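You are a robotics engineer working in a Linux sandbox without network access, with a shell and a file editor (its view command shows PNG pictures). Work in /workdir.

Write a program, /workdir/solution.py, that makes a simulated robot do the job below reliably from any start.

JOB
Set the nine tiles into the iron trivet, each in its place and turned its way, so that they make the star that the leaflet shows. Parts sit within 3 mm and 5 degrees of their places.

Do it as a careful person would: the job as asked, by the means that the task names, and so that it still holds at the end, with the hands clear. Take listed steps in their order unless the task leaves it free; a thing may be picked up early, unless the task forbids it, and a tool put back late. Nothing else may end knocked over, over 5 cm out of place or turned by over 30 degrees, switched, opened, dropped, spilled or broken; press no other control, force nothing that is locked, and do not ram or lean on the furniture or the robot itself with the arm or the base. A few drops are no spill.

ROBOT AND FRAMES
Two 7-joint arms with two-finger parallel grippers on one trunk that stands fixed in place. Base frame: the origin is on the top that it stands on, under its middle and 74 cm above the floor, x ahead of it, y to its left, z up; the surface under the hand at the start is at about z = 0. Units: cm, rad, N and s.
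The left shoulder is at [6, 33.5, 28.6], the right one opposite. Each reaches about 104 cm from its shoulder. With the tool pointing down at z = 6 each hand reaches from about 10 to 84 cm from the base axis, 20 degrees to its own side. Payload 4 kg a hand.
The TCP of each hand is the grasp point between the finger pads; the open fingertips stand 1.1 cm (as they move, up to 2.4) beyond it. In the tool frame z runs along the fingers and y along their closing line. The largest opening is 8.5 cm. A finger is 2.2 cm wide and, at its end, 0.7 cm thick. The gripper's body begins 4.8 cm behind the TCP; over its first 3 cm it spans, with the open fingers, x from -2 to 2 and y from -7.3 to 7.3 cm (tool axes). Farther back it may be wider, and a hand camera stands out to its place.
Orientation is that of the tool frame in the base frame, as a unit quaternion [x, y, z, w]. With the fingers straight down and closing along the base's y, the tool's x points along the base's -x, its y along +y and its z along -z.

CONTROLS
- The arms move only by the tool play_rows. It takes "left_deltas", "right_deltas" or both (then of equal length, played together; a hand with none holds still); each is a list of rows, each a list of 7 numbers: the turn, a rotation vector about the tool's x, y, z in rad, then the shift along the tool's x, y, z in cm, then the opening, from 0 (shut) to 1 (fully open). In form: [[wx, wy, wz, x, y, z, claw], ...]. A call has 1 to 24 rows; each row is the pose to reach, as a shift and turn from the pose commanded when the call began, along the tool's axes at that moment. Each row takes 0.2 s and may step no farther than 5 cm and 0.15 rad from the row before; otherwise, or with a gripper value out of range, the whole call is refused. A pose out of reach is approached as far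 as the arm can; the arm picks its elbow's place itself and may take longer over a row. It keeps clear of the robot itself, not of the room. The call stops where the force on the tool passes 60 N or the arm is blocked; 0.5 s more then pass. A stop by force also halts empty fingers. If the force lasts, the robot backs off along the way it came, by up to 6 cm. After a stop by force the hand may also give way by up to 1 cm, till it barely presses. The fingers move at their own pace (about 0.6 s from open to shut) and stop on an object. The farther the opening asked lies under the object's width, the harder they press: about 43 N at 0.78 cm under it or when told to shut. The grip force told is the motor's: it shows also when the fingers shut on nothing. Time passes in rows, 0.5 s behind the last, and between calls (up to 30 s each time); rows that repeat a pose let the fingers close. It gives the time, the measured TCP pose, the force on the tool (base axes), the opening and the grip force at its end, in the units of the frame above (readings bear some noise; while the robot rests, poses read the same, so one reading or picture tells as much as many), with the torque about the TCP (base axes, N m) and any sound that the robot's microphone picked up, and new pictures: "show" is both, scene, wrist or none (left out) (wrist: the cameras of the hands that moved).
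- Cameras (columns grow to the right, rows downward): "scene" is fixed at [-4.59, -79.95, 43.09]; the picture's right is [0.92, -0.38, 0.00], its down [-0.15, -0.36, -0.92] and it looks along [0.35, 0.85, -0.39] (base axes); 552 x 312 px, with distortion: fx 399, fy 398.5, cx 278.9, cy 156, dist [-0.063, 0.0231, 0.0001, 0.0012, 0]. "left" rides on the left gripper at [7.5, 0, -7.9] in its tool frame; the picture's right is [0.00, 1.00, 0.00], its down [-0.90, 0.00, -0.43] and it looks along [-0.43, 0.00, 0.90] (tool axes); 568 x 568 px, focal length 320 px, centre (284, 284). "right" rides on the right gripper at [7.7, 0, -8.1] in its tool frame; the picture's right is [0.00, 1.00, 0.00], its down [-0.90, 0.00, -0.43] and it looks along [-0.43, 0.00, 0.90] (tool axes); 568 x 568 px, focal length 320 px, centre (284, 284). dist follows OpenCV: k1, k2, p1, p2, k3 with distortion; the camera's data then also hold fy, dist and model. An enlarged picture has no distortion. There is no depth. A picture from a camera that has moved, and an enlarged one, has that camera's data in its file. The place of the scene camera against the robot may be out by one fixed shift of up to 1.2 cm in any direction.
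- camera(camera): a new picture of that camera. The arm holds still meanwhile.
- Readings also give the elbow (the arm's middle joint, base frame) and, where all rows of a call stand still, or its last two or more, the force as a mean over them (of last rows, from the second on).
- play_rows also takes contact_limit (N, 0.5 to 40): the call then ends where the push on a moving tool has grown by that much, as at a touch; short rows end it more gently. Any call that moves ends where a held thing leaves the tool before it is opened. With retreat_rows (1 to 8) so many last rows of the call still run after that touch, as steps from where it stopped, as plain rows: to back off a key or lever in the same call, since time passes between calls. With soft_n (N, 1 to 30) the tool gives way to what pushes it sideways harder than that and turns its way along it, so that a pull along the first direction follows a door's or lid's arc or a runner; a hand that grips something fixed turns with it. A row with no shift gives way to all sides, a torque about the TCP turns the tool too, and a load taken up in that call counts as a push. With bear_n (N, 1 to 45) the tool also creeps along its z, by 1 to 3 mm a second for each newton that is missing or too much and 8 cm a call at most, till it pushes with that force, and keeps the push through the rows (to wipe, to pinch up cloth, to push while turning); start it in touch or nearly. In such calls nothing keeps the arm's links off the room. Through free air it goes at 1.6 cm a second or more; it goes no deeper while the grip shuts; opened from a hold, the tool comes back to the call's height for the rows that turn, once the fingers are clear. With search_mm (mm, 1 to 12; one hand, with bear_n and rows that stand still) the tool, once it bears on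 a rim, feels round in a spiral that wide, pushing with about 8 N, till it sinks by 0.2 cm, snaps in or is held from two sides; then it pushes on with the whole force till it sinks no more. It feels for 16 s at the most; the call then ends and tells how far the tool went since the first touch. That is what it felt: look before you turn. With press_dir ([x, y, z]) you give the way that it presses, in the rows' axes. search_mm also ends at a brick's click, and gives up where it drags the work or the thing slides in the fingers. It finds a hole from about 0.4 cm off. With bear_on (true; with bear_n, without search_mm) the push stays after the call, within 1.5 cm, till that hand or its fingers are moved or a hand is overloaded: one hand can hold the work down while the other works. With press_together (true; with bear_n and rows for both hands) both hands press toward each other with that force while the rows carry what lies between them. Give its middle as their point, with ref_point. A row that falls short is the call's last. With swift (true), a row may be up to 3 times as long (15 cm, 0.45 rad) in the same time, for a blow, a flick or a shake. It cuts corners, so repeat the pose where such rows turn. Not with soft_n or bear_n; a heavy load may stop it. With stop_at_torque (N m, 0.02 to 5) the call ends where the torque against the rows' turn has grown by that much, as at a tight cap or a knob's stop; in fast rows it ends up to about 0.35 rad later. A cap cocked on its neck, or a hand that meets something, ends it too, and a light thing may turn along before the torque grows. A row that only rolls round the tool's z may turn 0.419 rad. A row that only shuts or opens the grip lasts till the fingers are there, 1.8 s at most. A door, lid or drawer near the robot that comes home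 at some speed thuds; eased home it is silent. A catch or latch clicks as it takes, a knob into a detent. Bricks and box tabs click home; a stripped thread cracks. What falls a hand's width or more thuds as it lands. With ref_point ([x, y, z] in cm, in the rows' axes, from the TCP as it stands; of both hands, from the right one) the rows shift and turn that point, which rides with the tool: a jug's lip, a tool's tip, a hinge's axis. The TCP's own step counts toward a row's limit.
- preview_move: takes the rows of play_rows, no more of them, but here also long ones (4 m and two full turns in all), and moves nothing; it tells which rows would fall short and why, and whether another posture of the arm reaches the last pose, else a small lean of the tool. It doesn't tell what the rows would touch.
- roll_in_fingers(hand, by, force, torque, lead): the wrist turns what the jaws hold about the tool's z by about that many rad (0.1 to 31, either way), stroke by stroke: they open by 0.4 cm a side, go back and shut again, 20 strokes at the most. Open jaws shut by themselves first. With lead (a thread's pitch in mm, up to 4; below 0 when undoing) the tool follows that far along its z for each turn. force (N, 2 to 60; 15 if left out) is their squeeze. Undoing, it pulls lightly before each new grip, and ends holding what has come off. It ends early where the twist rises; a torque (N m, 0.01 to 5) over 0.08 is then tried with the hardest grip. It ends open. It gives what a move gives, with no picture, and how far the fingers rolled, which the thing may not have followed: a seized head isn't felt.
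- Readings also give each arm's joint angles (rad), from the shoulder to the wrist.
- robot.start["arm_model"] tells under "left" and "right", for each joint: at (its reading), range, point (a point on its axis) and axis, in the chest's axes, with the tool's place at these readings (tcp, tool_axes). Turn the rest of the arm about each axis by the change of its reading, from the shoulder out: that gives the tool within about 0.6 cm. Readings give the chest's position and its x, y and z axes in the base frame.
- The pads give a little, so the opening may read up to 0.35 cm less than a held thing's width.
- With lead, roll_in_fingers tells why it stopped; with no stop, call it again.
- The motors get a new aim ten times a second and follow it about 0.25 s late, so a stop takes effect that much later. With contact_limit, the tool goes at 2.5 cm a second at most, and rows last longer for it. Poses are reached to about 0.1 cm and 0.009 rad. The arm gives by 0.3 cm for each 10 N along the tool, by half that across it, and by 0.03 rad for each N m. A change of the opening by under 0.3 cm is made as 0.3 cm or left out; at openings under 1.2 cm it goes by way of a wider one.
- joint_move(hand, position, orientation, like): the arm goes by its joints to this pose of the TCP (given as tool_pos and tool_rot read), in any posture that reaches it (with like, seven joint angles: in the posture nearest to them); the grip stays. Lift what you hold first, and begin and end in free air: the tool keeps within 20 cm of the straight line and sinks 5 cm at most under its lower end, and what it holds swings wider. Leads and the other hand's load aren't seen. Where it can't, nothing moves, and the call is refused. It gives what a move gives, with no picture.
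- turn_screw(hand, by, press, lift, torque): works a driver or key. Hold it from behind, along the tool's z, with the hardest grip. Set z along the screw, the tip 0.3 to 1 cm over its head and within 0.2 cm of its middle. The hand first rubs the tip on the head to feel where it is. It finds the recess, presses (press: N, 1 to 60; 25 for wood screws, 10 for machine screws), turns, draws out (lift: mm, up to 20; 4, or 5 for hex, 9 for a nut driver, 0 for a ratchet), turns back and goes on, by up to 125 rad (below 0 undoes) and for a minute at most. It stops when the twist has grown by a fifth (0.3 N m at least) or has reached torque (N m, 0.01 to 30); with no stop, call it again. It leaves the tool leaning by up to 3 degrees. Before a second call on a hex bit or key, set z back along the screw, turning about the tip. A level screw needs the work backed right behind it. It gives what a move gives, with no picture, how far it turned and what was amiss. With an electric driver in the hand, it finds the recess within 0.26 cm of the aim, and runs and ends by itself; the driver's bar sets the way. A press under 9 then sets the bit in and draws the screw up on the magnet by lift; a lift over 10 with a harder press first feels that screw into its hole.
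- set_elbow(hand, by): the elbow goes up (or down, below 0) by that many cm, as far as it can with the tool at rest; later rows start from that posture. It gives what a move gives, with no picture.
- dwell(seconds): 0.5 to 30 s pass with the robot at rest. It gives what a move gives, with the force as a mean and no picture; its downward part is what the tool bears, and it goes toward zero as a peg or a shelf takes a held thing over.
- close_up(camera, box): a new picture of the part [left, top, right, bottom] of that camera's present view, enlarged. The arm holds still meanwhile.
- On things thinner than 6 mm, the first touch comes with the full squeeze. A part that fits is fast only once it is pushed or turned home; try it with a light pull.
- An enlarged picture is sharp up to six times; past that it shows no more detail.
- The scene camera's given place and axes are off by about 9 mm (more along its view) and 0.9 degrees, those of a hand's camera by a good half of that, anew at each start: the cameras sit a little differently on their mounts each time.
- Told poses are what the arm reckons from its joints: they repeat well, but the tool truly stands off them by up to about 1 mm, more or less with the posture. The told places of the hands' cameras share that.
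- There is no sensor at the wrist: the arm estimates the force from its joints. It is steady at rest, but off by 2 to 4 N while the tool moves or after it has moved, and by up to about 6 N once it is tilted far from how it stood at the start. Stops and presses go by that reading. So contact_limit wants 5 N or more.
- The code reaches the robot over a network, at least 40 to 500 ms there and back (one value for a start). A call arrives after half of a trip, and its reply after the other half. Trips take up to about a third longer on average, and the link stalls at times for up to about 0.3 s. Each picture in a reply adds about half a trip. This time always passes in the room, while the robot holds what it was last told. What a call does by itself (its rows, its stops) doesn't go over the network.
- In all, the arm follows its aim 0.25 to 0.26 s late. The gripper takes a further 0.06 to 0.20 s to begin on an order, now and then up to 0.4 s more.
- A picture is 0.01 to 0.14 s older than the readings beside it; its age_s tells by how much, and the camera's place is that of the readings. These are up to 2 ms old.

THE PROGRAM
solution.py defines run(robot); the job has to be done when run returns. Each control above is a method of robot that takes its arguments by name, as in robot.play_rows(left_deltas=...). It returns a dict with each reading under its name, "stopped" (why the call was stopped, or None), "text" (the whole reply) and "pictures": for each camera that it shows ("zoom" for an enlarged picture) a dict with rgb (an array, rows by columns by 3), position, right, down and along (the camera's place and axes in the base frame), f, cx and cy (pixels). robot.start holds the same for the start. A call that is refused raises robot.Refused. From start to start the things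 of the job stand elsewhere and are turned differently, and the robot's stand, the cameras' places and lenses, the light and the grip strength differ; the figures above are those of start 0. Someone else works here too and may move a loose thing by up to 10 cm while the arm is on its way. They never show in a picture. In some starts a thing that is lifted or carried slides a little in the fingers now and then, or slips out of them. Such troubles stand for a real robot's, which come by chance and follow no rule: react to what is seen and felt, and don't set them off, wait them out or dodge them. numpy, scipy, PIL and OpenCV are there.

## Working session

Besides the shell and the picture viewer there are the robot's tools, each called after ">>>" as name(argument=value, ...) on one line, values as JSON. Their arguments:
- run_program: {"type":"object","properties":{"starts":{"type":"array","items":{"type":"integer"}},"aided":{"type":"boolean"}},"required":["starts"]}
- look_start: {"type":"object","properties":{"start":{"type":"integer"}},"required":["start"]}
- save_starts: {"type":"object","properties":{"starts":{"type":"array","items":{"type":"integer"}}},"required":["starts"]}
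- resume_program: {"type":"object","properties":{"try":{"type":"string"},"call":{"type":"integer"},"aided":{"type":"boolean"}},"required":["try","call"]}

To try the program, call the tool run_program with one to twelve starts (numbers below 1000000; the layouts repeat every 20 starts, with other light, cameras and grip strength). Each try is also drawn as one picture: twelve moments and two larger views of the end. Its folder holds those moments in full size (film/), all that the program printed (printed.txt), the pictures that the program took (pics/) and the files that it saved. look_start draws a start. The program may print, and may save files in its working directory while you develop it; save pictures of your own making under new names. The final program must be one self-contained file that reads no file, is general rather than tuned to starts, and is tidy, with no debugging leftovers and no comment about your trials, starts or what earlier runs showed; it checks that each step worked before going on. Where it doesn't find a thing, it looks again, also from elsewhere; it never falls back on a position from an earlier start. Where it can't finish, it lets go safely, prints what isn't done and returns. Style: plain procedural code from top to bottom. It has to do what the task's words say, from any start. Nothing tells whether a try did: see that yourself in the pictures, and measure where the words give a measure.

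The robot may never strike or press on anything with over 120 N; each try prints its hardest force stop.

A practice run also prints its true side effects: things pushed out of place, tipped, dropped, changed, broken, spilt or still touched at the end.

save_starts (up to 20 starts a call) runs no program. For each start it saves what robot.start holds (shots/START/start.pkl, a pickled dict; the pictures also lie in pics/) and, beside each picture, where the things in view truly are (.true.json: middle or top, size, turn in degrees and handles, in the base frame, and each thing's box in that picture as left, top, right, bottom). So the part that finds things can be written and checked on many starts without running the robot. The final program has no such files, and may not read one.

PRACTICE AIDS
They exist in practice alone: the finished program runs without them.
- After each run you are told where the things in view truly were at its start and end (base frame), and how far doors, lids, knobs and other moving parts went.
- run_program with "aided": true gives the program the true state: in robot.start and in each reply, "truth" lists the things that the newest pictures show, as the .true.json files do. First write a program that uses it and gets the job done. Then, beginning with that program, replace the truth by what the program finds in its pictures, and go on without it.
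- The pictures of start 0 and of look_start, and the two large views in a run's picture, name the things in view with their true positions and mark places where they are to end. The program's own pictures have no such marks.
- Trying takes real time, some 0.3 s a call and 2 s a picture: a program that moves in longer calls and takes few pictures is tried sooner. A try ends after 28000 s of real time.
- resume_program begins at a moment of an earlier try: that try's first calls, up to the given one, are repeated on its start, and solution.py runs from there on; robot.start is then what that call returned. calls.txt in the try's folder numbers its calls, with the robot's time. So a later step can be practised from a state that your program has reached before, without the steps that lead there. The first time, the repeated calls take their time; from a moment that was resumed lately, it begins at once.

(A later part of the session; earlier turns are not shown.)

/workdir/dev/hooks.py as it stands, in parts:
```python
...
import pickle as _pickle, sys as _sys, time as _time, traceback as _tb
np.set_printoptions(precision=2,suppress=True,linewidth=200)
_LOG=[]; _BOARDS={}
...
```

```bash
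cd /workdir && cat dev/p4_task.py
```

```text
# ---------------------------------------------------------------- looking round

def take_view(job, hand):
    reply = job["robot"].camera(camera=hand)
    job["reading"].update(reply)
    return make_view(job, hand, reply["pictures"][hand])


def winding(job, hand, tool):
    """The camera's heading counted from the arm's own; the wrist can't turn through zero."""
    out = apply(tool, (0, 0, -WRIST)) - shoulder(job, hand)
    return (stance_of(tool)[5] - np.arctan2(out[1], out[0])) % (2 * np.pi)


def look_at(job, hand, spot, height, shun=None):
    """A view of a spot on the table from the nearest heading that differs from the one to shun."""
    now = winding(job, hand, job["aim"][hand])
    options = []
    for heading, ahead in itertools.product(np.arange(0, 2 * np.pi, np.pi / 8), (0, 6, 12)):
        back = (0.2 * height - 5 + ahead) * np.array([np.cos(heading), np.sin(heading)])
        tool = tool_pose([*(spot[:2] - back), height, 0, 0, heading])
        wound = winding(job, hand, tool)
        if (NEAR < stretch(job, hand, tool) < FAR and room(job, hand, [tool]) > 1.5
                and 0.3 < wound < 2 * np.pi - 0.3
                and (shun is None or abs(wrap(heading - shun)) > 1.8)):
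            options.append((abs(wound - now) + 0.5 * ahead, tool))
    for _, tool in sorted(options, key=lambda option: option[0])[:5]:
        if travel(job, hand, tool, max(height, 12)):
            return take_view(job, hand)
    return None


def nearest_hand(job, spot):
    return min(SIDES, key=lambda hand: abs(np.linalg.norm((spot - shoulder(job, hand))[:2]) - 30))


def look_from_above(job, spot, height, shun=None):
    hand = nearest_hand(job, spot)
    make_way(job, hand)
    return look_at(job, hand, spot, height, shun)


def search_spots(job):
    """Spots that cover the table within reach, those near the trivet first."""
    middle = job["trivet"][:3, 3] if job["trivet"] is not None else np.array([30.0, 0, 0])
    spots = [np.array([x, y, 0.0]) for x in (18, 40, 62) for y in (-48, -24, 0, 24, 48)]
    return sorted(spots, key=lambda spot: np.linalg.norm(spot - middle))


def find_layout(job):
    """Finds the trivet and the leaflet from high above, and returns the views taken."""
    for hand in SIDES:
        tool = job["aim"][hand]
        move_straight(job, hand, [shifted(tool, UP * max(36 - tool[2, 3], 2))], 3.5)
    views = []
    for hand, side in SIDES.items():
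        travel(job, hand, tool_pose([37, 16 * side, 36, 0, 0.1, 0]), 36)
        views.append(take_view(job, hand))
    spots = search_spots(job)
    new = list(views)
    while True:
        for view in new:
            if job["trivet"] is None:
                job["trivet"] = find_trivet(view)
            if job["leaflet"] is None:
                job["leaflet"], job["star"] = find_leaflet(view)
        if job["trivet"] is not None and job["leaflet"] is not None:
            return views
        if not spots:
            raise RuntimeError("the trivet or the leaflet can't be found")
        view = look_from_above(job, spots.pop(0), 36)
        new = [view] if view else []
        views += new


def set_trivet(job, trivet):
    """Notes the trivet's pose, with its x toward the leaflet."""
    lean = wrap(yaw_of(trivet) - yaw_of(job["leaflet"]), np.pi / 2)
    job["trivet"] = pose((0, 0, yaw_of(job["leaflet"]) + lean), (*trivet[:2, 3], 0))


def calibrate(job, hand):
    """Learns how the hand's camera sits on its mount from two opposite views of the trivet."""
    make_way(job, hand)
    views, shun = [], None
    for _ in range(6):
        view = look_at(job, hand, job["trivet"][:3, 3], 17, shun)
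        trivet = find_trivet(view) if view else None
        shun = stance_of(job["aim"][hand])[5]
        if trivet is None:
            find_trivet_again(job, hand)
            views = []
            continue
        set_trivet(job, trivet)
        views.append(view)
        if len(views) > 1:
            mount, trivet = fit_mount(views[-2:], job["trivet"])
            if mount is not None:
                job["mount"][hand] = mount
                set_trivet(job, trivet)
                return
    raise RuntimeError(f"the {hand} camera can't be checked against the trivet")


def find_trivet_again(job, hand):
    shun = None
    for height in (24, 32, 32):
        view = look_at(job, hand, job["trivet"][:3, 3], height, shun)
        trivet = find_trivet(view) if view else None
        if trivet is not None:
            set_trivet(job, trivet)
            return
        shun = stance_of(job["aim"][hand])[5]
    raise RuntimeError("the trivet can't be found again")


def note_tiles(job, view):
    """Enters the loose tiles that a view shows in the list of tiles, and returns them."""
    seen = []
    for colour, frame in find_tiles(job, view):
        if any(apart(frame, seat(job, step))[0] < 2.5 for step in job["done"]):
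            continue
        distance = np.linalg.norm(frame[:3, 3] - view["eye"][:3, 3])
        known = [tile for tile in job["tiles"] if tile["colour"] == colour
                 and np.linalg.norm((frame - tile["pose"])[:2, 3]) < 2.5]
        if known:
            tile = known[0]
            if colour == "yellow":
                frame = squared_to(frame, tile["pose"])
            shift, turn = apart(frame, tile["pose"])
            if distance < max(tile["seen from"], 18) or shift > 1.2 or turn > 0.35:
                tile.update({"pose": frame, "seen from": distance})
        else:
            tile = {"colour": colour, "pose": frame, "seen from": distance, "failed": []}
            job["tiles"].append(tile)
        seen.append(tile)
    return seen


def squared_to(frame, like):
    """The frame turned by quarter turns about its z so that it comes nearest to another."""
    quarters = np.round(wrap(yaw_of(like) - yaw_of(frame)) / (np.pi / 2))
    return frame @ pose((0, 0, quarters * np.pi / 2))


def forget(job, tile):
    job["tiles"] = [other for other in job["tiles"] if other is not tile]


def tiles_missing(job):
    colours = [tile["colour"] for tile in job["tiles"]]
    colours += [job["star"][step][0] for step in job["done"]]
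    return [colour for colour, count in TILE_COUNT.items() if colours.count(colour) < count]


def search_tiles(job, first_spots):
    """Looks at one spot after another, the first ones from two sides, till no tile is missing."""
    looks = [(spot, 24, again) for spot in first_spots for again in (False, True)]
    looks += [(spot, 30, False) for spot in search_spots(job)]
    for spot, height, again in looks:
        if not tiles_missing(job):
            return
        shun = stance_of(job["aim"][nearest_hand(job, spot)])[5] if again else None
        view = look_from_above(job, spot, height, shun)
        if view:
            note_tiles(job, view)


def flanks(job):
    """The spots to either side of the trivet, the one with fewer known tiles first."""
    sides = [apply(inverse(job["trivet"]), tile["pose"][:3, 3])[1] for tile in job["tiles"]]
    side = -1 if np.sum(np.sign(sides)) >= 0 else 1
    return [apply(job["trivet"], (3, way * 26, 0)) for way in (side, -side)]


# ---------------------------------------------------------------- choosing a grip

def seat(job, step):
    """The pose of the tile that is set at this step."""
    place = (step[0] * SPACING, step[1] * SPACING, FLOOR + TILE_THICK)
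    return job["trivet"] @ pose((0, 0, job["star"][step][1]), place)


def grip_pose(side, lean):
    """The tool's pose in the frame of the tile that it holds."""
    depth = BITE - FINGER_HALF * abs(np.sin(lean))
    return (pose((0, 0, side * np.pi / 2)) @ pose((0, lean, 0), (0, 0, -depth))
            @ DOWNWARD @ pose(place=(0, 0, -TIP)))


def fingertip_points(tool, opening):
    across = np.array([opening / 2, opening / 2 + FINGER_THICK])
    return apply(tool, list(itertools.product(np.linspace(-FINGER_HALF, FINGER_HALF, 5),
                                              np.r_[across, -across], (TIP, TIP - 0.7))))


def finger_room(job, tile, tool, opening):
    """The gap between the open fingertips and the trivet or the other tiles."""
    points = fingertip_points(tool, opening)
    others = [other["pose"] for other in job["tiles"] if other is not tile]
    others += [seat(job, step) for step in job["done"]]
    gaps = [box_distance(other, *TILE_BOX, points).min() for other in others]
    return min(gaps + [box_distance(job["trivet"], *TRIVET_BOX, points).min() + 0.35])


def grip_cost(job, plan):
    """How awkward a plan is; infinite if it can't be done."""
    hand, tile = plan["hand"], plan["tile"]
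    take, put = tile["pose"] @ plan["grip"], plan["goal"] @ plan["grip"]
    stretches = [stretch(job, hand, shifted(tool, UP * up)) for tool in (take, put) for up in (0, 4)]
    if min(stretches) < NEAR - 0.2 or max(stretches) > FAR:
        return np.inf
    gap = room(job, hand, [take, put])
    fingers = finger_room(job, tile, take, plan["opening"])
    if gap < 0.4 or fingers < 0.15:
        return np.inf
    winds = np.array([winding(job, hand, tool) for tool in (job["aim"][hand], take, put)])
    return (6 * abs(plan["lean"]) + 0.15 * max(max(stretches) - 55, 0) + max(2 - gap, 0)
            + 3 * max(0.7 - fingers, 0) + 1.0 * (plan["opening"] == NARROW)
            + 0.5 * (hand != job["busy hand"]) + 0.15 * abs(np.diff(winds)).sum()
            + 3 * np.maximum(abs(winds[1:] - np.pi) - 2.6, 0).sum()
            + 3 * tile["failed"].count((hand, plan["side"])) + 1.0 * len(tile["failed"]))


def over(frame, grip, height):
    return shifted(frame @ grip, UP * height)


def choose_plan(job, tiles, goal):
    """The easiest way to bring one of these tiles to the goal, or None."""
    plans = []
    for tile, hand, side in itertools.product(tiles, SIDES, range(4)):
        quarters = range(4) if tile["colour"] == "yellow" else [0]
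        for quarter, opening in itertools.product(quarters, (WIDE, NARROW)):
            found = []
            for lean in (0, 0.1, -0.1, 0.2, -0.2, 0.3, -0.3, 0.4, -0.4, 0.5, -0.5):
                plan = {"tile": tile, "hand": hand, "side": side, "lean": lean,
                        "opening": opening, "grip": grip_pose(side, lean),
                        "goal": goal @ pose((0, 0, quarter * np.pi / 2))}
                plan["cost"] = grip_cost(job, plan)
                if plan["cost"] < np.inf:
                    found.append(plan)
                if len(found) == 2:
                    break
            plans += found
    for plan in sorted(plans, key=lambda plan: plan["cost"])[:24]:
        hand, grip = plan["hand"], plan["grip"]
        take = over(plan["tile"]["pose"], grip, LOOK)
        path, joints = route(job, hand, joints_now(job, hand), job["aim"][hand], take, CROSS)
        if path and route(job, hand, joints, take, over(plan["goal"], grip, HOVER), CROSS)[0]:
            return plan
    return None


# ---------------------------------------------------------------- setting a tile

def holding(job, hand):
    return (job["opening"][hand] == SQUEEZE
            and abs(job["reading"][hand + "_gripper_width"] - TILE) < 0.35)


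def raise_hand(job, hand, by):
    move_straight(job, hand, [shifted(job["aim"][hand], UP * by)])


def close_in(job, plan):
    """Brings the hand over the tile and measures it there. True if it is ready to be taken."""
    hand, tile = plan["hand"], plan["tile"]
    make_way(job, hand)
    job["busy hand"] = hand
    job["opening"][hand] = plan["opening"]
    arrived = travel(job, hand, over(tile["pose"], plan["grip"], LOOK), CROSS)
    for _ in range(3):
        if not arrived:
            break
        before = tile["pose"]
        if not any(other is tile for other in note_tiles(job, take_view(job, hand))):
            forget(job, tile)
            search_tiles(job, [before[:3, 3]])
            for other in job["tiles"]:
                if apart(other["pose"], before)[0] < 2.5:
                    other["failed"] = tile["failed"] + [(hand, plan["side"])]
            return False
        if grip_cost(job, plan) > plan["cost"] + 2:
            return False
        shift, turn = apart(before, tile["pose"])
        if shift < 0.7 and turn < 0.08:
            return True
        arrived = move_straight(job, hand, [over(tile["pose"], plan["grip"], LOOK)])
    tile["failed"].append((hand, plan["side"]))
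    return False


def pick_up(job, plan):
    """Takes the measured tile by two sides and lifts it. True if the hand holds it."""
    hand, tile = plan["hand"], plan["tile"]
    take = tile["pose"] @ plan["grip"]
    above = tile["pose"] @ pose(place=(0, 0, 1.8)) @ plan["grip"]
    move_straight(job, hand, [above])
    move_straight(job, hand, [take], 0.5, guarded=True)
    if apart(tool_now(job, hand), take)[0] < 0.45:
        set_opening(job, hand, SQUEEZE)
        if holding(job, hand):
            forget(job, tile)
            move_straight(job, hand, [above, over(tile["pose"], plan["grip"], LOOK)], 1.0)
            return True
        set_opening(job, hand, plan["opening"])
    tile["failed"].append((hand, plan["side"]))
    raise_hand(job, hand, LOOK + 1)
    return False


def line_up(job, plan, step):
    """Holds the tile just over its pocket; returns the tool pose that seats it, or None."""
    hand = plan["hand"]
    held = inverse(plan["grip"])
    quarter = inverse(seat(job, step)) @ plan["goal"]
    for _ in range(6):
        hover = over(seat(job, step) @ quarter, inverse(held), HOVER)
        if apart(job["aim"][hand], hover)[0] < 1.5:
            move_straight(job, hand, [hover])
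        else:
            travel(job, hand, hover, CROSS)
        if not holding(job, hand):
            return None
        view = take_view(job, hand)
        measured = fit_held_tile(view, plan["tile"]["colour"], held)
        held = held if measured is None else measured
        trivet = track_trivet(job, view, held)
        if trivet is None:
            find_trivet_again(job, hand)
            continue
        set_trivet(job, trivet)
        put = seat(job, step) @ quarter @ inverse(held)
        shift, turn = apart(view["tool"], shifted(put, UP * HOVER))
        if shift < 0.5 and turn < 0.05:
            return put
    return None


def put_in(job, plan, step):
    """Lowers the held tile into its pocket, lets go and looks whether it sits."""
    hand = plan["hand"]
    for _ in range(3):
        put = line_up(job, plan, step)
        if put is None:
            break
        lowest = fingertip_points(put, TILE)[:, 2].min()
        put = shifted(put, UP * max(-0.08, RIM + 0.05 - lowest))
        move_straight(job, hand, [shifted(put, UP * 0.95)])
        move_straight(job, hand, [put], 0.25, guarded=True)
        if not holding(job, hand) or tool_now(job, hand)[2, 3] < put[2, 3] + 0.3:
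            break
        raise_hand(job, hand, HOVER - 0.5)
    spot = apply(tool_now(job, hand), (0, 0, TIP))
    if holding(job, hand):
        let_go(job, hand)
    else:
        print(f"The {plan['tile']['colour']} tile slipped out of the fingers.")
    job["opening"][hand] = RELEASE
    raise_hand(job, hand, LOOK + 0.5)
    check_seat(job, take_view(job, hand), step)
    search_tiles(job, [spot])


def let_go(job, hand):
    """Lowers the tile till it rests on something, and opens the fingers."""
    tool = job["aim"][hand]
    if tool[2, 3] > 4.6:
        move_straight(job, hand, [shifted(tool, UP * (2.4 - tool[2, 3]))], 0.4, guarded=True)
    set_opening(job, hand, RELEASE)


def check_seat(job, view, step):
    """Counts the step as done if the view shows its tile lying flat in its pocket."""
    if is_seated(job, view, step):
        job["tiles"] = [tile for tile in job["tiles"]
                        if apart(tile["pose"], seat(job, step))[0] > 2.5]
        job["done"].append(step)
    else:
        note_tiles(job, view)


def set_tile(job, step):
    colour = job["star"][step][0]
    for _ in range(12):
        if step in job["done"]:
            return
        tiles = [tile for tile in job["tiles"] if tile["colour"] == colour]
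        on_trivet = [tile for tile in tiles
                     if box_distance(job["trivet"], *TRIVET_BOX, tile["pose"][:3, 3]) < 2]
        if not tiles:
            search_tiles(job, flanks(job))
            if colour in tiles_missing(job) and not any(t["colour"] == colour for t in job["tiles"]):
                raise RuntimeError(f"no loose {colour} tile can be found")
            continue
        plan = choose_plan(job, on_trivet or tiles, seat(job, step))
        if plan is None:
            raise RuntimeError(f"no {colour} tile can be gripped")
        if close_in(job, plan) and pick_up(job, plan):
            put_in(job, plan, step)
    if step not in job["done"]:
        raise RuntimeError(f"the {colour} tile can't be seated")


def run(robot):
    job = {"robot": robot, "reading": dict(robot.start), "arms": robot.start["arm_model"],
           "opening": {hand: WIDE for hand in SIDES}, "mount": {hand: np.eye(4) for hand in SIDES},
           "trivet": None, "leaflet": None, "star": None, "tiles": [], "done": [],
           "busy hand": "right"}
    job["aim"] = {hand: tool_now(job, hand) for hand in SIDES}
    try:
        views = find_layout(job)
        for hand in SIDES:
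            calibrate(job, hand)
        for view in views:
            note_tiles(job, remounted(job, view))
        search_tiles(job, flanks(job))
        for step in STEPS:
            set_tile(job, step)
        print("All nine tiles sit in the trivet.")
    except (RuntimeError, robot.Refused) as trouble:
        print(f"Not finished, because {trouble}. {9 - len(job['done'])} tiles aren't set.")
    for hand in SIDES:
        if holding(job, hand):
            let_go(job, hand)
        park(job, hand)
```

```bash
cd /workdir && python - <<'E'
s=open('dev/hooks.py').read()
s=s.replace("np.set_printoptions(","""import builtins as _b
_DBG=open('dbg.txt','w')
def print(*a,**k):
    _b.print(*a,**k,file=_DBG); _DBG.flush()
    if a and isinstance(a[0],str) and not a[0].startswith((' ','PLAN','STEP')) or (a and 'FAIL' in str(a[0])): _b.print(*a,**k)
np.set_printoptions(""")
open('dev/hooks.py','w').write(s)
E
cat dev/p1_head.py dev/stub_vision.py dev/p3_motion.py dev/p4_task.py dev/hooks.py > solution.py; python -c "import ast;ast.parse(open('solution.py').read())"; df -h /workdir | tail -1; du -sh runs/009_start0
```

```text
/dev/vda        252G  1.6G   80G   2% /
33M	runs/009_start0
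```

>>> run_program(starts=[1,2,3,4], aided=true)

```text
start 1: the program ran to its end; ended at 242 s after 138 calls; force stops 0; side effects: none; picture: runs/010_start1/film.png
truly, at the start (base frame, cm): iron trivet middle [26.5, 0.0, 0.9], turned -90.0 degrees; centre tile middle [29.0, -20.4, 1.6], turned -87.0 degrees; star point tile middle [22.0, 29.6, 1.6], turned 4.0 degrees; corner tile middle [26.1, 14.8, 1.4], turned 110.0 degrees; star point tile middle [35.9, 26.5, 1.6], turned 84.0 degrees; corner tile middle [22.3, -34.2, 1.6], turned 15.0 degrees; corner tile middle [29.5, 34.0, 1.6], turned -115.0 degrees; star point tile middle [36.5, -31.9, 1.6], turned -100.0 degrees; corner tile middle [38.9, -15.3, 1.5], turned 162.0 degrees; star trivet leaflet middle [53.6, -2.0, 13.3], turned -89.0 degrees; left tile board middle [27.0, 25.0, 0.4], turned -90.0 degrees; right tile board middle [29.0, -25.0, 0.4], turned -90.0 degrees
truly, at the end (base frame, cm): iron trivet middle [26.5, 0.0, 0.9], turned -90.0 degrees; centre tile middle [26.5, 0.0, 1.9], turned -90.0 degrees; star point tile middle [26.6, -6.7, 1.9], turned -180.0 degrees; corner tile middle [33.1, -6.6, 1.9], turned 90.0 degrees; star point tile middle [19.9, 0.0, 1.9], turned 90.0 degrees; corner tile middle [19.9, -6.6, 1.9], turned 0.0 degrees; star point tile middle [26.6, 6.6, 1.9], turned 0.0 degrees; corner tile middle [19.9, 6.6, 1.9], turned -90.0 degrees; star point tile middle [33.1, 0.0, 1.9], turned -90.0 degrees; corner tile middle [33.1, 6.6, 1.9], turned -180.0 degrees; left tile board middle [27.0, 25.0, 0.4], turned -90.0 degrees; right tile board middle [29.0, -25.0, 0.4], turned -90.0 degrees
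All nine tiles sit in the trivet.
cpu 3.199496084

start 2: the program ran to its end; ended at 272 s after 141 calls; force stops 0; side effects: none; picture: runs/010_start2/film.png
truly, at the start (base frame, cm): iron trivet middle [26.5, 0.0, 0.9], turned -90.0 degrees; centre tile middle [41.0, -32.1, 1.6], turned -61.0 degrees; corner tile middle [21.9, 20.1, 1.6], turned -93.0 degrees; star point tile middle [32.6, 17.3, 1.6], turned -122.0 degrees; corner tile middle [20.3, -32.1, 1.6], turned -172.0 degrees; star point tile middle [20.2, -20.4, 1.6], turned -88.0 degrees; corner tile middle [34.3, 25.8, 1.6], turned -88.0 degrees; star point tile middle [32.0, -32.9, 1.6], turned 106.0 degrees; corner tile middle [37.8, -20.4, 1.6], turned 178.0 degrees; star trivet leaflet middle [54.0, 0.0, 13.3], turned -90.0 degrees; left tile board middle [26.9, 24.7, 0.4], turned -90.0 degrees; right tile board middle [29.0, -25.0, 0.4], turned -90.0 degrees
truly, at the end (base frame, cm): iron trivet middle [26.5, 0.0, 0.9], turned -90.0 degrees; centre tile middle [26.5, 0.0, 1.9], turned 0.0 degrees; star point tile middle [19.9, 0.0, 1.9], turned 90.0 degrees; corner tile middle [33.1, -6.5, 1.9], turned 90.0 degrees; star point tile middle [26.4, 6.6, 1.9], turned 0.0 degrees; corner tile middle [19.9, -6.6, 1.9], turned 0.0 degrees; star point tile middle [26.6, -6.6, 1.9], turned -180.0 degrees; corner tile middle [19.9, 6.6, 1.9], turned -90.0 degrees; star point tile middle [33.1, 0.0, 1.9], turned -90.0 degrees; corner tile middle [33.1, 6.6, 1.9], turned -180.0 degrees; right tile board middle [29.0, -25.0, 0.4], turned -90.0 degrees; left tile board middle [26.9, 24.7, 0.4], turned -90.0 degrees
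All nine tiles sit in the trivet.
cpu 2.720230842

start 3: the program ran to its end; ended at 211 s after 139 calls; force stops 0; side effects: none; picture: runs/010_start3/film.png
truly, at the start (base frame, cm): iron trivet middle [29.0, 1.4, 0.9], turned -92.0 degrees; centre tile middle [34.0, -30.3, 1.6], turned 174.0 degrees; star point tile middle [21.9, 30.0, 1.6], turned 1.0 degrees; corner tile middle [21.9, 19.1, 1.6], turned 77.0 degrees; star point tile middle [28.6, 27.4, 1.6], turned 72.0 degrees; corner tile middle [25.0, -27.3, 1.6], turned 173.0 degrees; star point tile middle [20.2, -20.4, 1.6], turned -88.0 degrees; corner tile middle [35.8, 27.3, 1.6], turned 167.0 degrees; star point tile middle [42.9, -26.4, 1.4], turned -76.0 degrees; corner tile middle [35.9, -16.2, 1.6], turned -179.0 degrees; star trivet leaflet middle [54.2, -0.7, 13.3], turned -91.0 degrees; right tile board middle [29.0, -25.0, 0.4], turned -90.0 degrees; left tile board middle [26.7, 25.1, 0.4], turned -93.0 degrees
truly, at the end (base frame, cm): iron trivet middle [29.0, 1.4, 0.9], turned -92.0 degrees; centre tile middle [29.0, 1.4, 1.9], turned -92.0 degrees; star point tile middle [22.4, 1.6, 1.9], turned 88.0 degrees; corner tile middle [35.4, -5.4, 1.9], turned 88.0 degrees; star point tile middle [28.8, -5.1, 1.9], turned 178.0 degrees; corner tile middle [22.1, -5.0, 1.9], turned -2.0 degrees; star point tile middle [29.2, 8.0, 1.9], turned -2.0 degrees; corner tile middle [22.6, 8.2, 1.9], turned -92.0 degrees; star point tile middle [35.6, 1.2, 1.9], turned -92.0 degrees; left tile board middle [26.7, 25.1, 0.4], turned -93.0 degrees; right tile board middle [29.0, -25.0, 0.4], turned -90.0 degrees
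All nine tiles sit in the trivet.
cpu 2.741163915

start 4: the program ran to its end; ended at 238 s after 137 calls; force stops 0; side effects: none; picture: runs/010_start4/film.png
truly, at the start (base frame, cm): iron trivet middle [26.5, 0.0, 0.9], turned -90.0 degrees; centre tile middle [31.0, -28.4, 1.6], turned 1.0 degrees; star point tile middle [22.0, 29.6, 1.6], turned 4.0 degrees; corner tile middle [22.4, 17.7, 1.6], turned 68.0 degrees; star point tile middle [30.5, 22.0, 1.6], turned 40.0 degrees; corner tile middle [21.5, -36.4, 1.2], turned -175.0 degrees; corner tile middle [35.4, 30.4, 1.6], turned -55.0 degrees; star point tile middle [38.8, -27.0, 1.6], turned -92.0 degrees; corner tile middle [34.4, -17.2, 1.6], turned -91.0 degrees; star trivet leaflet middle [52.6, 8.0, 13.3], turned -91.0 degrees; right tile board middle [29.0, -25.0, 0.4], turned -90.0 degrees; left tile board middle [27.0, 25.0, 0.4], turned -90.0 degrees
truly, at the end (base frame, cm): iron trivet middle [26.5, 0.0, 0.9], turned -90.0 degrees; centre tile middle [26.5, 0.0, 1.9], turned 90.0 degrees; star point tile middle [19.9, 0.1, 1.9], turned 90.0 degrees; corner tile middle [33.2, -6.5, 1.9], turned 90.0 degrees; star point tile middle [26.6, 6.6, 1.9], turned 0.0 degrees; corner tile middle [19.9, -6.6, 1.9], turned 0.0 degrees; star point tile middle [26.5, -6.6, 1.9], turned -180.0 degrees; corner tile middle [19.9, 6.6, 1.9], turned -90.0 degrees; star point tile middle [33.1, 0.1, 1.9], turned -90.0 degrees; corner tile middle [33.1, 6.6, 1.9], turned 179.0 degrees; left tile board middle [27.0, 25.0, 0.4], turned -90.0 degrees; right tile board middle [29.0, -25.0, 0.4], turned -90.0 degrees
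All nine tiles sit in the trivet.
cpu 2.707302831
```

>>> run_program(starts=[5,6,7,8,9,11,12], aided=true)

```text
start 5: the program ran to its end; ended at 259 s after 162 calls; force stops 0; side effects: none; picture: runs/011_start5/film.png
truly, at the start (base frame, cm): iron trivet middle [27.9, 1.6, 0.9], turned -90.0 degrees; centre tile middle [29.0, -20.4, 1.6], turned -87.0 degrees; star point tile middle [20.9, 29.8, 1.6], turned 4.0 degrees; corner tile middle [20.8, 20.6, 1.6], turned -93.0 degrees; star point tile middle [31.7, 24.8, 1.6], turned 101.0 degrees; corner tile middle [20.3, -27.4, 1.6], turned -85.0 degrees; star point tile middle [29.9, -29.0, 1.6], turned -64.0 degrees; corner tile middle [34.9, 34.1, 1.6], turned -42.0 degrees; star point tile middle [38.9, -16.4, 1.6], turned 10.0 degrees; corner tile middle [42.3, -28.1, 1.5], turned -2.0 degrees; star trivet leaflet middle [54.1, -0.4, 13.3], turned -91.0 degrees; left tile board middle [25.8, 25.2, 0.4], turned -90.0 degrees; right tile board middle [29.0, -25.0, 0.4], turned -90.0 degrees
truly, at the end (base frame, cm): iron trivet middle [27.9, 1.6, 0.9], turned -90.0 degrees; centre tile middle [28.0, 1.6, 1.9], turned -90.0 degrees; star point tile middle [21.3, 1.5, 1.9], turned 89.0 degrees; corner tile middle [34.5, 8.2, 1.9], turned 180.0 degrees; star point tile middle [28.0, -5.0, 1.9], turned 180.0 degrees; corner tile middle [21.3, -5.0, 1.9], turned 0.0 degrees; star point tile middle [34.5, 1.6, 1.9], turned -90.0 degrees; corner tile middle [21.3, 8.1, 1.9], turned -90.0 degrees; star point tile middle [27.9, 8.2, 1.9], turned 0.0 degrees; corner tile middle [34.6, -5.0, 1.9], turned 90.0 degrees; left tile board middle [25.8, 25.2, 0.4], turned -90.0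 degrees; right tile board middle [29.0, -25.0, 0.4], turned -90.0 degrees
  PLAYFAIL pick_up right  [ 29.   -20.42   7.01] err [ 0.   -0.02  0.01] F [-0.5, 0.3, -1.3] w 3.8 elb 65.89 q7 0.34 t 48.9 stopped in row 4 (right hand): the held thing left the tool; the commanded pose is now the measured one 
The yellow tile slipped out of the fingers.
  PLAYFAIL put_in right guarded [21.26  1.58  4.31] err [ 0.06 -0.06  0.46] F [1.5, 0.0, -1.1] w 4.81 elb 51.39 q7 0.888 t 164.2 stopped in row 4 (right hand): the force on the tool changed by as much as was asked; the commanded pose now lies on the row's line, as far along as t 
All nine tiles sit in the trivet.
cpu 3.265833336

start 6: the program ran to its end; ended at 218 s after 137 calls; force stops 0; side effects: none; picture: runs/011_start6/film.png
truly, at the start (base frame, cm): iron trivet middle [29.5, 1.7, 0.9], turned -86.0 degrees; centre tile middle [39.0, -22.0, 1.6], turned -73.0 degrees; star point tile middle [22.0, 29.6, 1.6], turned 4.0 degrees; corner tile middle [35.0, 17.3, 1.6], turned -177.0 degrees; star point tile middle [28.9, 25.1, 1.6], turned -15.0 degrees; corner tile middle [23.8, -35.1, 1.4], turned 135.0 degrees; corner tile middle [31.9, 35.2, 1.4], turned -162.0 degrees; star point tile middle [33.6, -29.6, 1.6], turned -177.0 degrees; corner tile middle [40.9, -32.7, 1.6], turned -103.0 degrees; star trivet leaflet middle [53.5, 0.7, 13.3], turned -90.0 degrees; right tile board middle [29.0, -25.0, 0.4], turned -90.0 degrees; left tile board middle [27.0, 25.0, 0.4], turned -90.0 degrees
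truly, at the end (base frame, cm): iron trivet middle [29.5, 1.7, 0.9], turned -86.0 degrees; centre tile middle [29.5, 1.7, 1.9], turned 4.0 degrees; star point tile middle [22.9, 1.3, 1.9], turned 94.0 degrees; corner tile middle [36.5, -4.4, 1.9], turned 94.0 degrees; star point tile middle [29.0, 8.3, 1.9], turned 4.0 degrees; corner tile middle [23.3, -5.3, 1.9], turned 4.0 degrees; star point tile middle [30.0, -4.9, 1.9], turned -176.0 degrees; corner tile middle [22.5, 7.9, 1.9], turned -86.0 degrees; star point tile middle [36.1, 2.2, 1.9], turned -86.0 degrees; corner tile middle [35.6, 8.8, 1.9], turned -176.0 degrees; right tile board middle [29.0, -25.0, 0.4], turned -90.0 degrees; left tile board middle [27.0, 25.0, 0.4], turned -90.0 degrees
All nine tiles sit in the trivet.
cpu 2.690790632

start 7: the program ran to its end; ended at 219 s after 140 calls; force stops 0; side effects: none; picture: runs/011_start7/film.png
truly, at the start (base frame, cm): iron trivet middle [26.5, 0.0, 0.9], turned -90.0 degrees; centre tile middle [29.5, -21.8, 1.6], turned -87.0 degrees; star point tile middle [22.0, 29.6, 1.6], turned 4.0 degrees; corner tile middle [22.0, 20.4, 1.6], turned -93.0 degrees; star point tile middle [31.2, 15.3, 1.5], turned -116.0 degrees; corner tile middle [27.3, -29.9, 1.6], turned -86.0 degrees; star point tile middle [38.8, -26.1, 1.6], turned 2.0 degrees; corner tile middle [34.7, 32.4, 1.6], turned 62.0 degrees; star point tile middle [38.1, -18.5, 1.6], turned -104.0 degrees; corner tile middle [42.8, -35.1, 1.5], turned -78.0 degrees; star trivet leaflet middle [54.0, 0.0, 13.3], turned -90.0 degrees; right tile board middle [29.4, -26.4, 0.4], turned -90.0 degrees; left tile board middle [27.0, 25.0, 0.4], turned -90.0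 degrees
truly, at the end (base frame, cm): iron trivet middle [26.5, 0.0, 0.9], turned -90.0 degrees; centre tile middle [26.4, 0.0, 1.9], turned -90.0 degrees; star point tile middle [19.9, 0.0, 1.9], turned 90.0 degrees; corner tile middle [33.1, -6.6, 1.9], turned 90.0 degrees; star point tile middle [26.5, -6.5, 1.9], turned -180.0 degrees; corner tile middle [19.9, -6.6, 1.9], turned 0.0 degrees; star point tile middle [26.6, 6.7, 1.9], turned 0.0 degrees; corner tile middle [19.9, 6.6, 1.9], turned -90.0 degrees; star point tile middle [33.1, 0.0, 1.9], turned -90.0 degrees; corner tile middle [33.1, 6.6, 1.9], turned 180.0 degrees; right tile board middle [29.5, -26.4, 0.4], turned -90.0 degrees; left tile board middle [27.0, 25.0, 0.4], turned -90.0 degrees
All nine tiles sit in the trivet.
cpu 2.729222632

start 8: the program ran to its end; ended at 232 s after 138 calls; force stops 0; side effects: none; picture: runs/011_start8/film.png
truly, at the start (base frame, cm): iron trivet middle [31.5, -5.0, 0.9], turned -90.0 degrees; centre tile middle [34.0, -25.4, 1.6], turned -87.0 degrees; star point tile middle [27.0, 24.6, 1.6], turned 4.0 degrees; corner tile middle [27.1, 12.4, 1.6], turned -114.0 degrees; star point tile middle [39.4, 12.3, 1.6], turned 7.0 degrees; corner tile middle [30.8, -34.9, 1.6], turned -89.0 degrees; star point tile middle [25.2, -25.4, 1.6], turned -88.0 degrees; corner tile middle [39.5, 28.2, 1.6], turned -179.0 degrees; star point tile middle [41.7, -22.7, 1.6], turned 175.0 degrees; corner tile middle [47.5, -37.6, 1.5], turned -22.0 degrees; left tile board middle [32.0, 20.0, 0.4], turned -90.0 degrees; star trivet leaflet middle [59.0, -5.0, 13.3], turned -90.0 degrees; right tile board middle [34.0, -30.0, 0.4],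 turned -90.0 degrees
truly, at the end (base frame, cm): iron trivet middle [31.5, -5.0, 0.9], turned -90.0 degrees; centre tile middle [31.5, -4.9, 1.9], turned -90.0 degrees; star point tile middle [24.9, -5.0, 1.9], turned 90.0 degrees; corner tile middle [38.1, 1.6, 1.9], turned 180.0 degrees; star point tile middle [31.6, 1.6, 1.9], turned 0.0 degrees; corner tile middle [25.0, 1.7, 1.9], turned -90.0 degrees; star point tile middle [31.5, -11.6, 1.9], turned 180.0 degrees; corner tile middle [24.8, -11.6, 1.9], turned 0.0 degrees; star point tile middle [38.1, -5.0, 1.9], turned -90.0 degrees; corner tile middle [38.1, -11.6, 1.9], turned 90.0 degrees; right tile board middle [34.0, -30.0, 0.4], turned -90.0 degrees
All nine tiles sit in the trivet.
cpu 2.735450844

start 9: the program ran to its end; ended at 210 s after 141 calls; force stops 0; side effects: none; picture: runs/011_start9/film.png
truly, at the start (base frame, cm): iron trivet middle [26.5, 0.0, 0.9], turned -90.0 degrees; star point tile middle [22.9, 30.6, 1.6], turned 26.0 degrees; corner tile middle [22.9, 17.4, 1.6], turned -57.0 degrees; star point tile middle [34.9, 16.1, 1.6], turned -48.0 degrees; corner tile middle [25.6, -33.4, 1.6], turned 171.0 degrees; star point tile middle [41.6, -29.3, 1.6], turned -180.0 degrees; corner tile middle [33.1, 32.3, 1.6], turned 108.0 degrees; star point tile middle [35.5, -26.9, 1.6], turned 0.0 degrees; corner tile middle [37.8, -20.4, 1.6], turned 178.0 degrees; star trivet leaflet middle [53.8, 1.0, 13.3], turned -90.0 degrees; right tile board middle [29.0, -25.0, 0.4], turned -90.0 degrees; left tile board middle [27.0, 25.0, 0.4], turned -90.0 degrees
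truly, at the end (base frame, cm): iron trivet middle [26.5, 0.0, 0.9], turned -90.0 degrees; centre tile middle [26.5, 0.0, 1.9], turned -90.0 degrees; star point tile middle [19.9, 0.0, 1.9], turned 90.0 degrees; corner tile middle [33.1, -6.7, 1.9], turned 90.0 degrees; star point tile middle [26.5, -6.5, 1.9], turned 180.0 degrees; corner tile middle [19.8, -6.6, 1.9], turned 0.0 degrees; star point tile middle [33.1, 0.0, 1.9], turned -90.0 degrees; corner tile middle [19.9, 6.6, 1.9], turned -90.0 degrees; star point tile middle [26.6, 6.6, 1.9], turned 0.0 degrees; right tile board middle [29.0, -25.0, 0.4], turned -90.0 degrees; left tile board middle [27.0, 25.0, 0.4], turned -90.0 degrees
All nine tiles sit in the trivet.
cpu 2.826591584

start 11: the program ran to its end; ended at 208 s after 138 calls; force stops 0; side effects: none; picture: runs/011_start11/film.png
truly, at the start (base frame, cm): iron trivet middle [26.5, 0.0, 0.9], turned -90.0 degrees; star point tile middle [21.9, 30.4, 1.6], turned 2.0 degrees; corner tile middle [23.9, 18.0, 1.6], turned 60.0 degrees; star point tile middle [37.2, 22.9, 1.4], turned -168.0 degrees; corner tile middle [24.0, -41.6, 0.8], turned -24.0 degrees; star point tile middle [20.2, -20.4, 1.6], turned -88.0 degrees; corner tile middle [34.1, 35.6, 1.4], turned -101.0 degrees; star point tile middle [37.8, -31.2, 1.6], turned -167.0 degrees; corner tile middle [39.4, -18.5, 1.6], turned 160.0 degrees; star trivet leaflet middle [54.4, -0.3, 13.3], turned -89.0 degrees; right tile board middle [29.0, -25.0, 0.4], turned -90.0 degrees; left tile board middle [26.7, 25.6, 0.4], turned -92.0 degrees
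truly, at the end (base frame, cm): iron trivet middle [26.5, 0.0, 0.9], turned -90.0 degrees; centre tile middle [26.5, 0.0, 1.9], turned -90.0 degrees; star point tile middle [26.5, -6.6, 1.9], turned -180.0 degrees; corner tile middle [33.2, -6.6, 1.9], turned 90.0 degrees; star point tile middle [19.9, 0.0, 1.9], turned 90.0 degrees; corner tile middle [20.0, -6.6, 1.9], turned 0.0 degrees; star point tile middle [26.5, 6.6, 1.9], turned 0.0 degrees; corner tile middle [19.9, 6.6, 1.9], turned -89.0 degrees; star point tile middle [33.2, 0.1, 1.9], turned -90.0 degrees; corner tile middle [33.1, 6.6, 1.9], turned -180.0 degrees; left tile board middle [26.7, 25.6, 0.4], turned -92.0 degrees; right tile board middle [29.0, -25.0, 0.4], turned -90.0 degrees
All nine tiles sit in the trivet.
cpu 3.271454954

start 12: the program ran to its end; ended at 361 s after 215 calls; force stops 0; side effects: none; picture: runs/011_start12/film.png
truly, at the start (base frame, cm): iron trivet middle [26.5, 0.0, 0.9], turned -90.0 degrees; centre tile middle [29.0, -20.4, 1.6], turned -87.0 degrees; star point tile middle [22.0, 29.6, 1.6], turned 4.0 degrees; corner tile middle [25.2, 19.0, 1.6], turned 100.0 degrees; star point tile middle [32.9, 15.1, 1.5], turned -101.0 degrees; corner tile middle [23.7, -35.8, 1.3], turned -142.0 degrees; star point tile middle [39.5, -17.2, 1.6], turned 58.0 degrees; corner tile middle [30.5, 27.6, 1.6], turned 45.0 degrees; star point tile middle [32.6, -27.6, 1.6], turned -120.0 degrees; corner tile middle [42.5, -29.1, 1.5], turned -121.0 degrees; star trivet leaflet middle [54.0, 0.0, 13.3], turned -90.0 degrees; right tile board middle [29.0, -25.0, 0.4], turned -90.0 degrees; left tile board middle [27.0, 25.0, 0.4], turned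 -90.0 degrees
truly, at the end (base frame, cm): iron trivet middle [26.5, 0.0, 0.9], turned -90.0 degrees; centre tile middle [26.5, 0.0, 1.9], turned -90.0 degrees; star point tile middle [19.9, 0.0, 1.9], turned 90.0 degrees; corner tile middle [33.1, -6.6, 1.9], turned 90.0 degrees; star point tile middle [26.5, 6.5, 1.9], turned 0.0 degrees; corner tile middle [19.8, 6.6, 1.9], turned -90.0 degrees; star point tile middle [26.6, -6.6, 1.9], turned 180.0 degrees; corner tile middle [33.1, 6.6, 1.9], turned -180.0 degrees; star point tile middle [33.1, 0.0, 1.9], turned -90.0 degrees; corner tile middle [19.9, -6.6, 1.9], turned 0.0 degrees; left tile board middle [27.0, 25.0, 0.4], turned -90.0 degrees; right tile board middle [29.0, -25.0, 0.4], turned -90.0 degrees
 4.86] err [ 0.04 -0.03  0.46] F [0.3, -1.2, -1.2] w 4.8 elb 53.41 q7 1.026 t 126.7 stopped in row 4 (right hand): the force on the tool changed by as much as was asked; the commanded pose now lies on the row's line, as far along as t 
  PLAYFAIL put_in right guarded [26.51 -6.61  4.88] err [ 0.01 -0.07  0.42] F [-1.7, 0.3, 0.9] w 4.8 elb 53.41 q7 1.054 t 133.2 stopped in row 4 (right hand): the force on the tool changed by as much as was asked; the commanded pose now lies on the row's line, as far along as t 
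  PLAYFAIL put_in right guarded [26.54 -6.62  4.84] err [-0.01 -0.01  0.42] F [-0.4, -0.7, 2.5] w 4.8 elb 53.69 q7 1.051 t 139.7 stopped in row 4 (right hand): the force on the tool changed by as much as was asked; the commanded pose now lies on the row's line, as far along as t 
  PLAYFAIL let_go right guarded [26.5  -6.6   4.79] err [-0.05 -0.    2.39] F [-0.4, -0.3, -0.4] w 4.8 elb 53.91 q7 1.042 t 142.7 stopped in row 6 (right hand): the force on the tool changed by as much as was asked; the commanded pose now lies on the row's line, as far along as t 
  PLAYFAIL pick_up right  [22.11 29.63  7.03] err [0.11 0.03 0.03] F [-0.9, -0.1, -0.2] w 3.81 elb 46.0 q7 -0.045 t 156.3 stopped in row 4 (right hand): the held thing left the tool; the commanded pose is now the measured one 
The red tile slipped out of the fingers.
  PLAYFAIL travel left  [21.55 18.31  7.93] err [ 1.65 17.69  2.05] F [0.9, 2.2, 0.7] w 3.85 elb 68.01 q7 -0.876 t 220.9 stopped in row 7 (left hand): the held thing left the tool; the commanded pose is now the measured one 
  TRAVELFAIL left line_up [21.55 18.31  7.93 -0.13  0.19 -2.5 ] [19.9   0.62  5.88 -0.3   0.   -1.57] [ 0.29  0.36 -0.22  2.48 -0.29  0.42 -0.88]
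The red tile slipped out of the fingers.
  PLAYFAIL travel left  [31.36 20.53  8.03] err [-1.74 13.93  2.38] F [0.5, 1.0, -0.3] w 3.81 elb 67.51 q7 -0.197 t 255.5 stopped in row 13 (left hand): the held thing left the tool; the commanded pose is now the measured one 
  TRAVELFAIL left line_up [31.36 20.53  8.03  0.   -0.    2.6 ] [33.1   6.6   5.65  0.    0.    0.  ] [ 0.24  0.39 -0.27  2.34  0.26  0.43 -0.2 ]
The blue tile slipped out of the fingers.
  PLAYFAIL put_in left guarded [33.46 -6.66  4.46] err [0.01 0.04 0.51] F [-0.7, 2.6, 1.2] w 4.8 elb 51.81 q7 1.573 t 292.4 stopped in row 4 (left hand): the force on the tool changed by as much as was asked; the commanded pose now lies on the row's line, as far along as th 
All nine tiles sit in the trivet.
cpu 5.542263178
```

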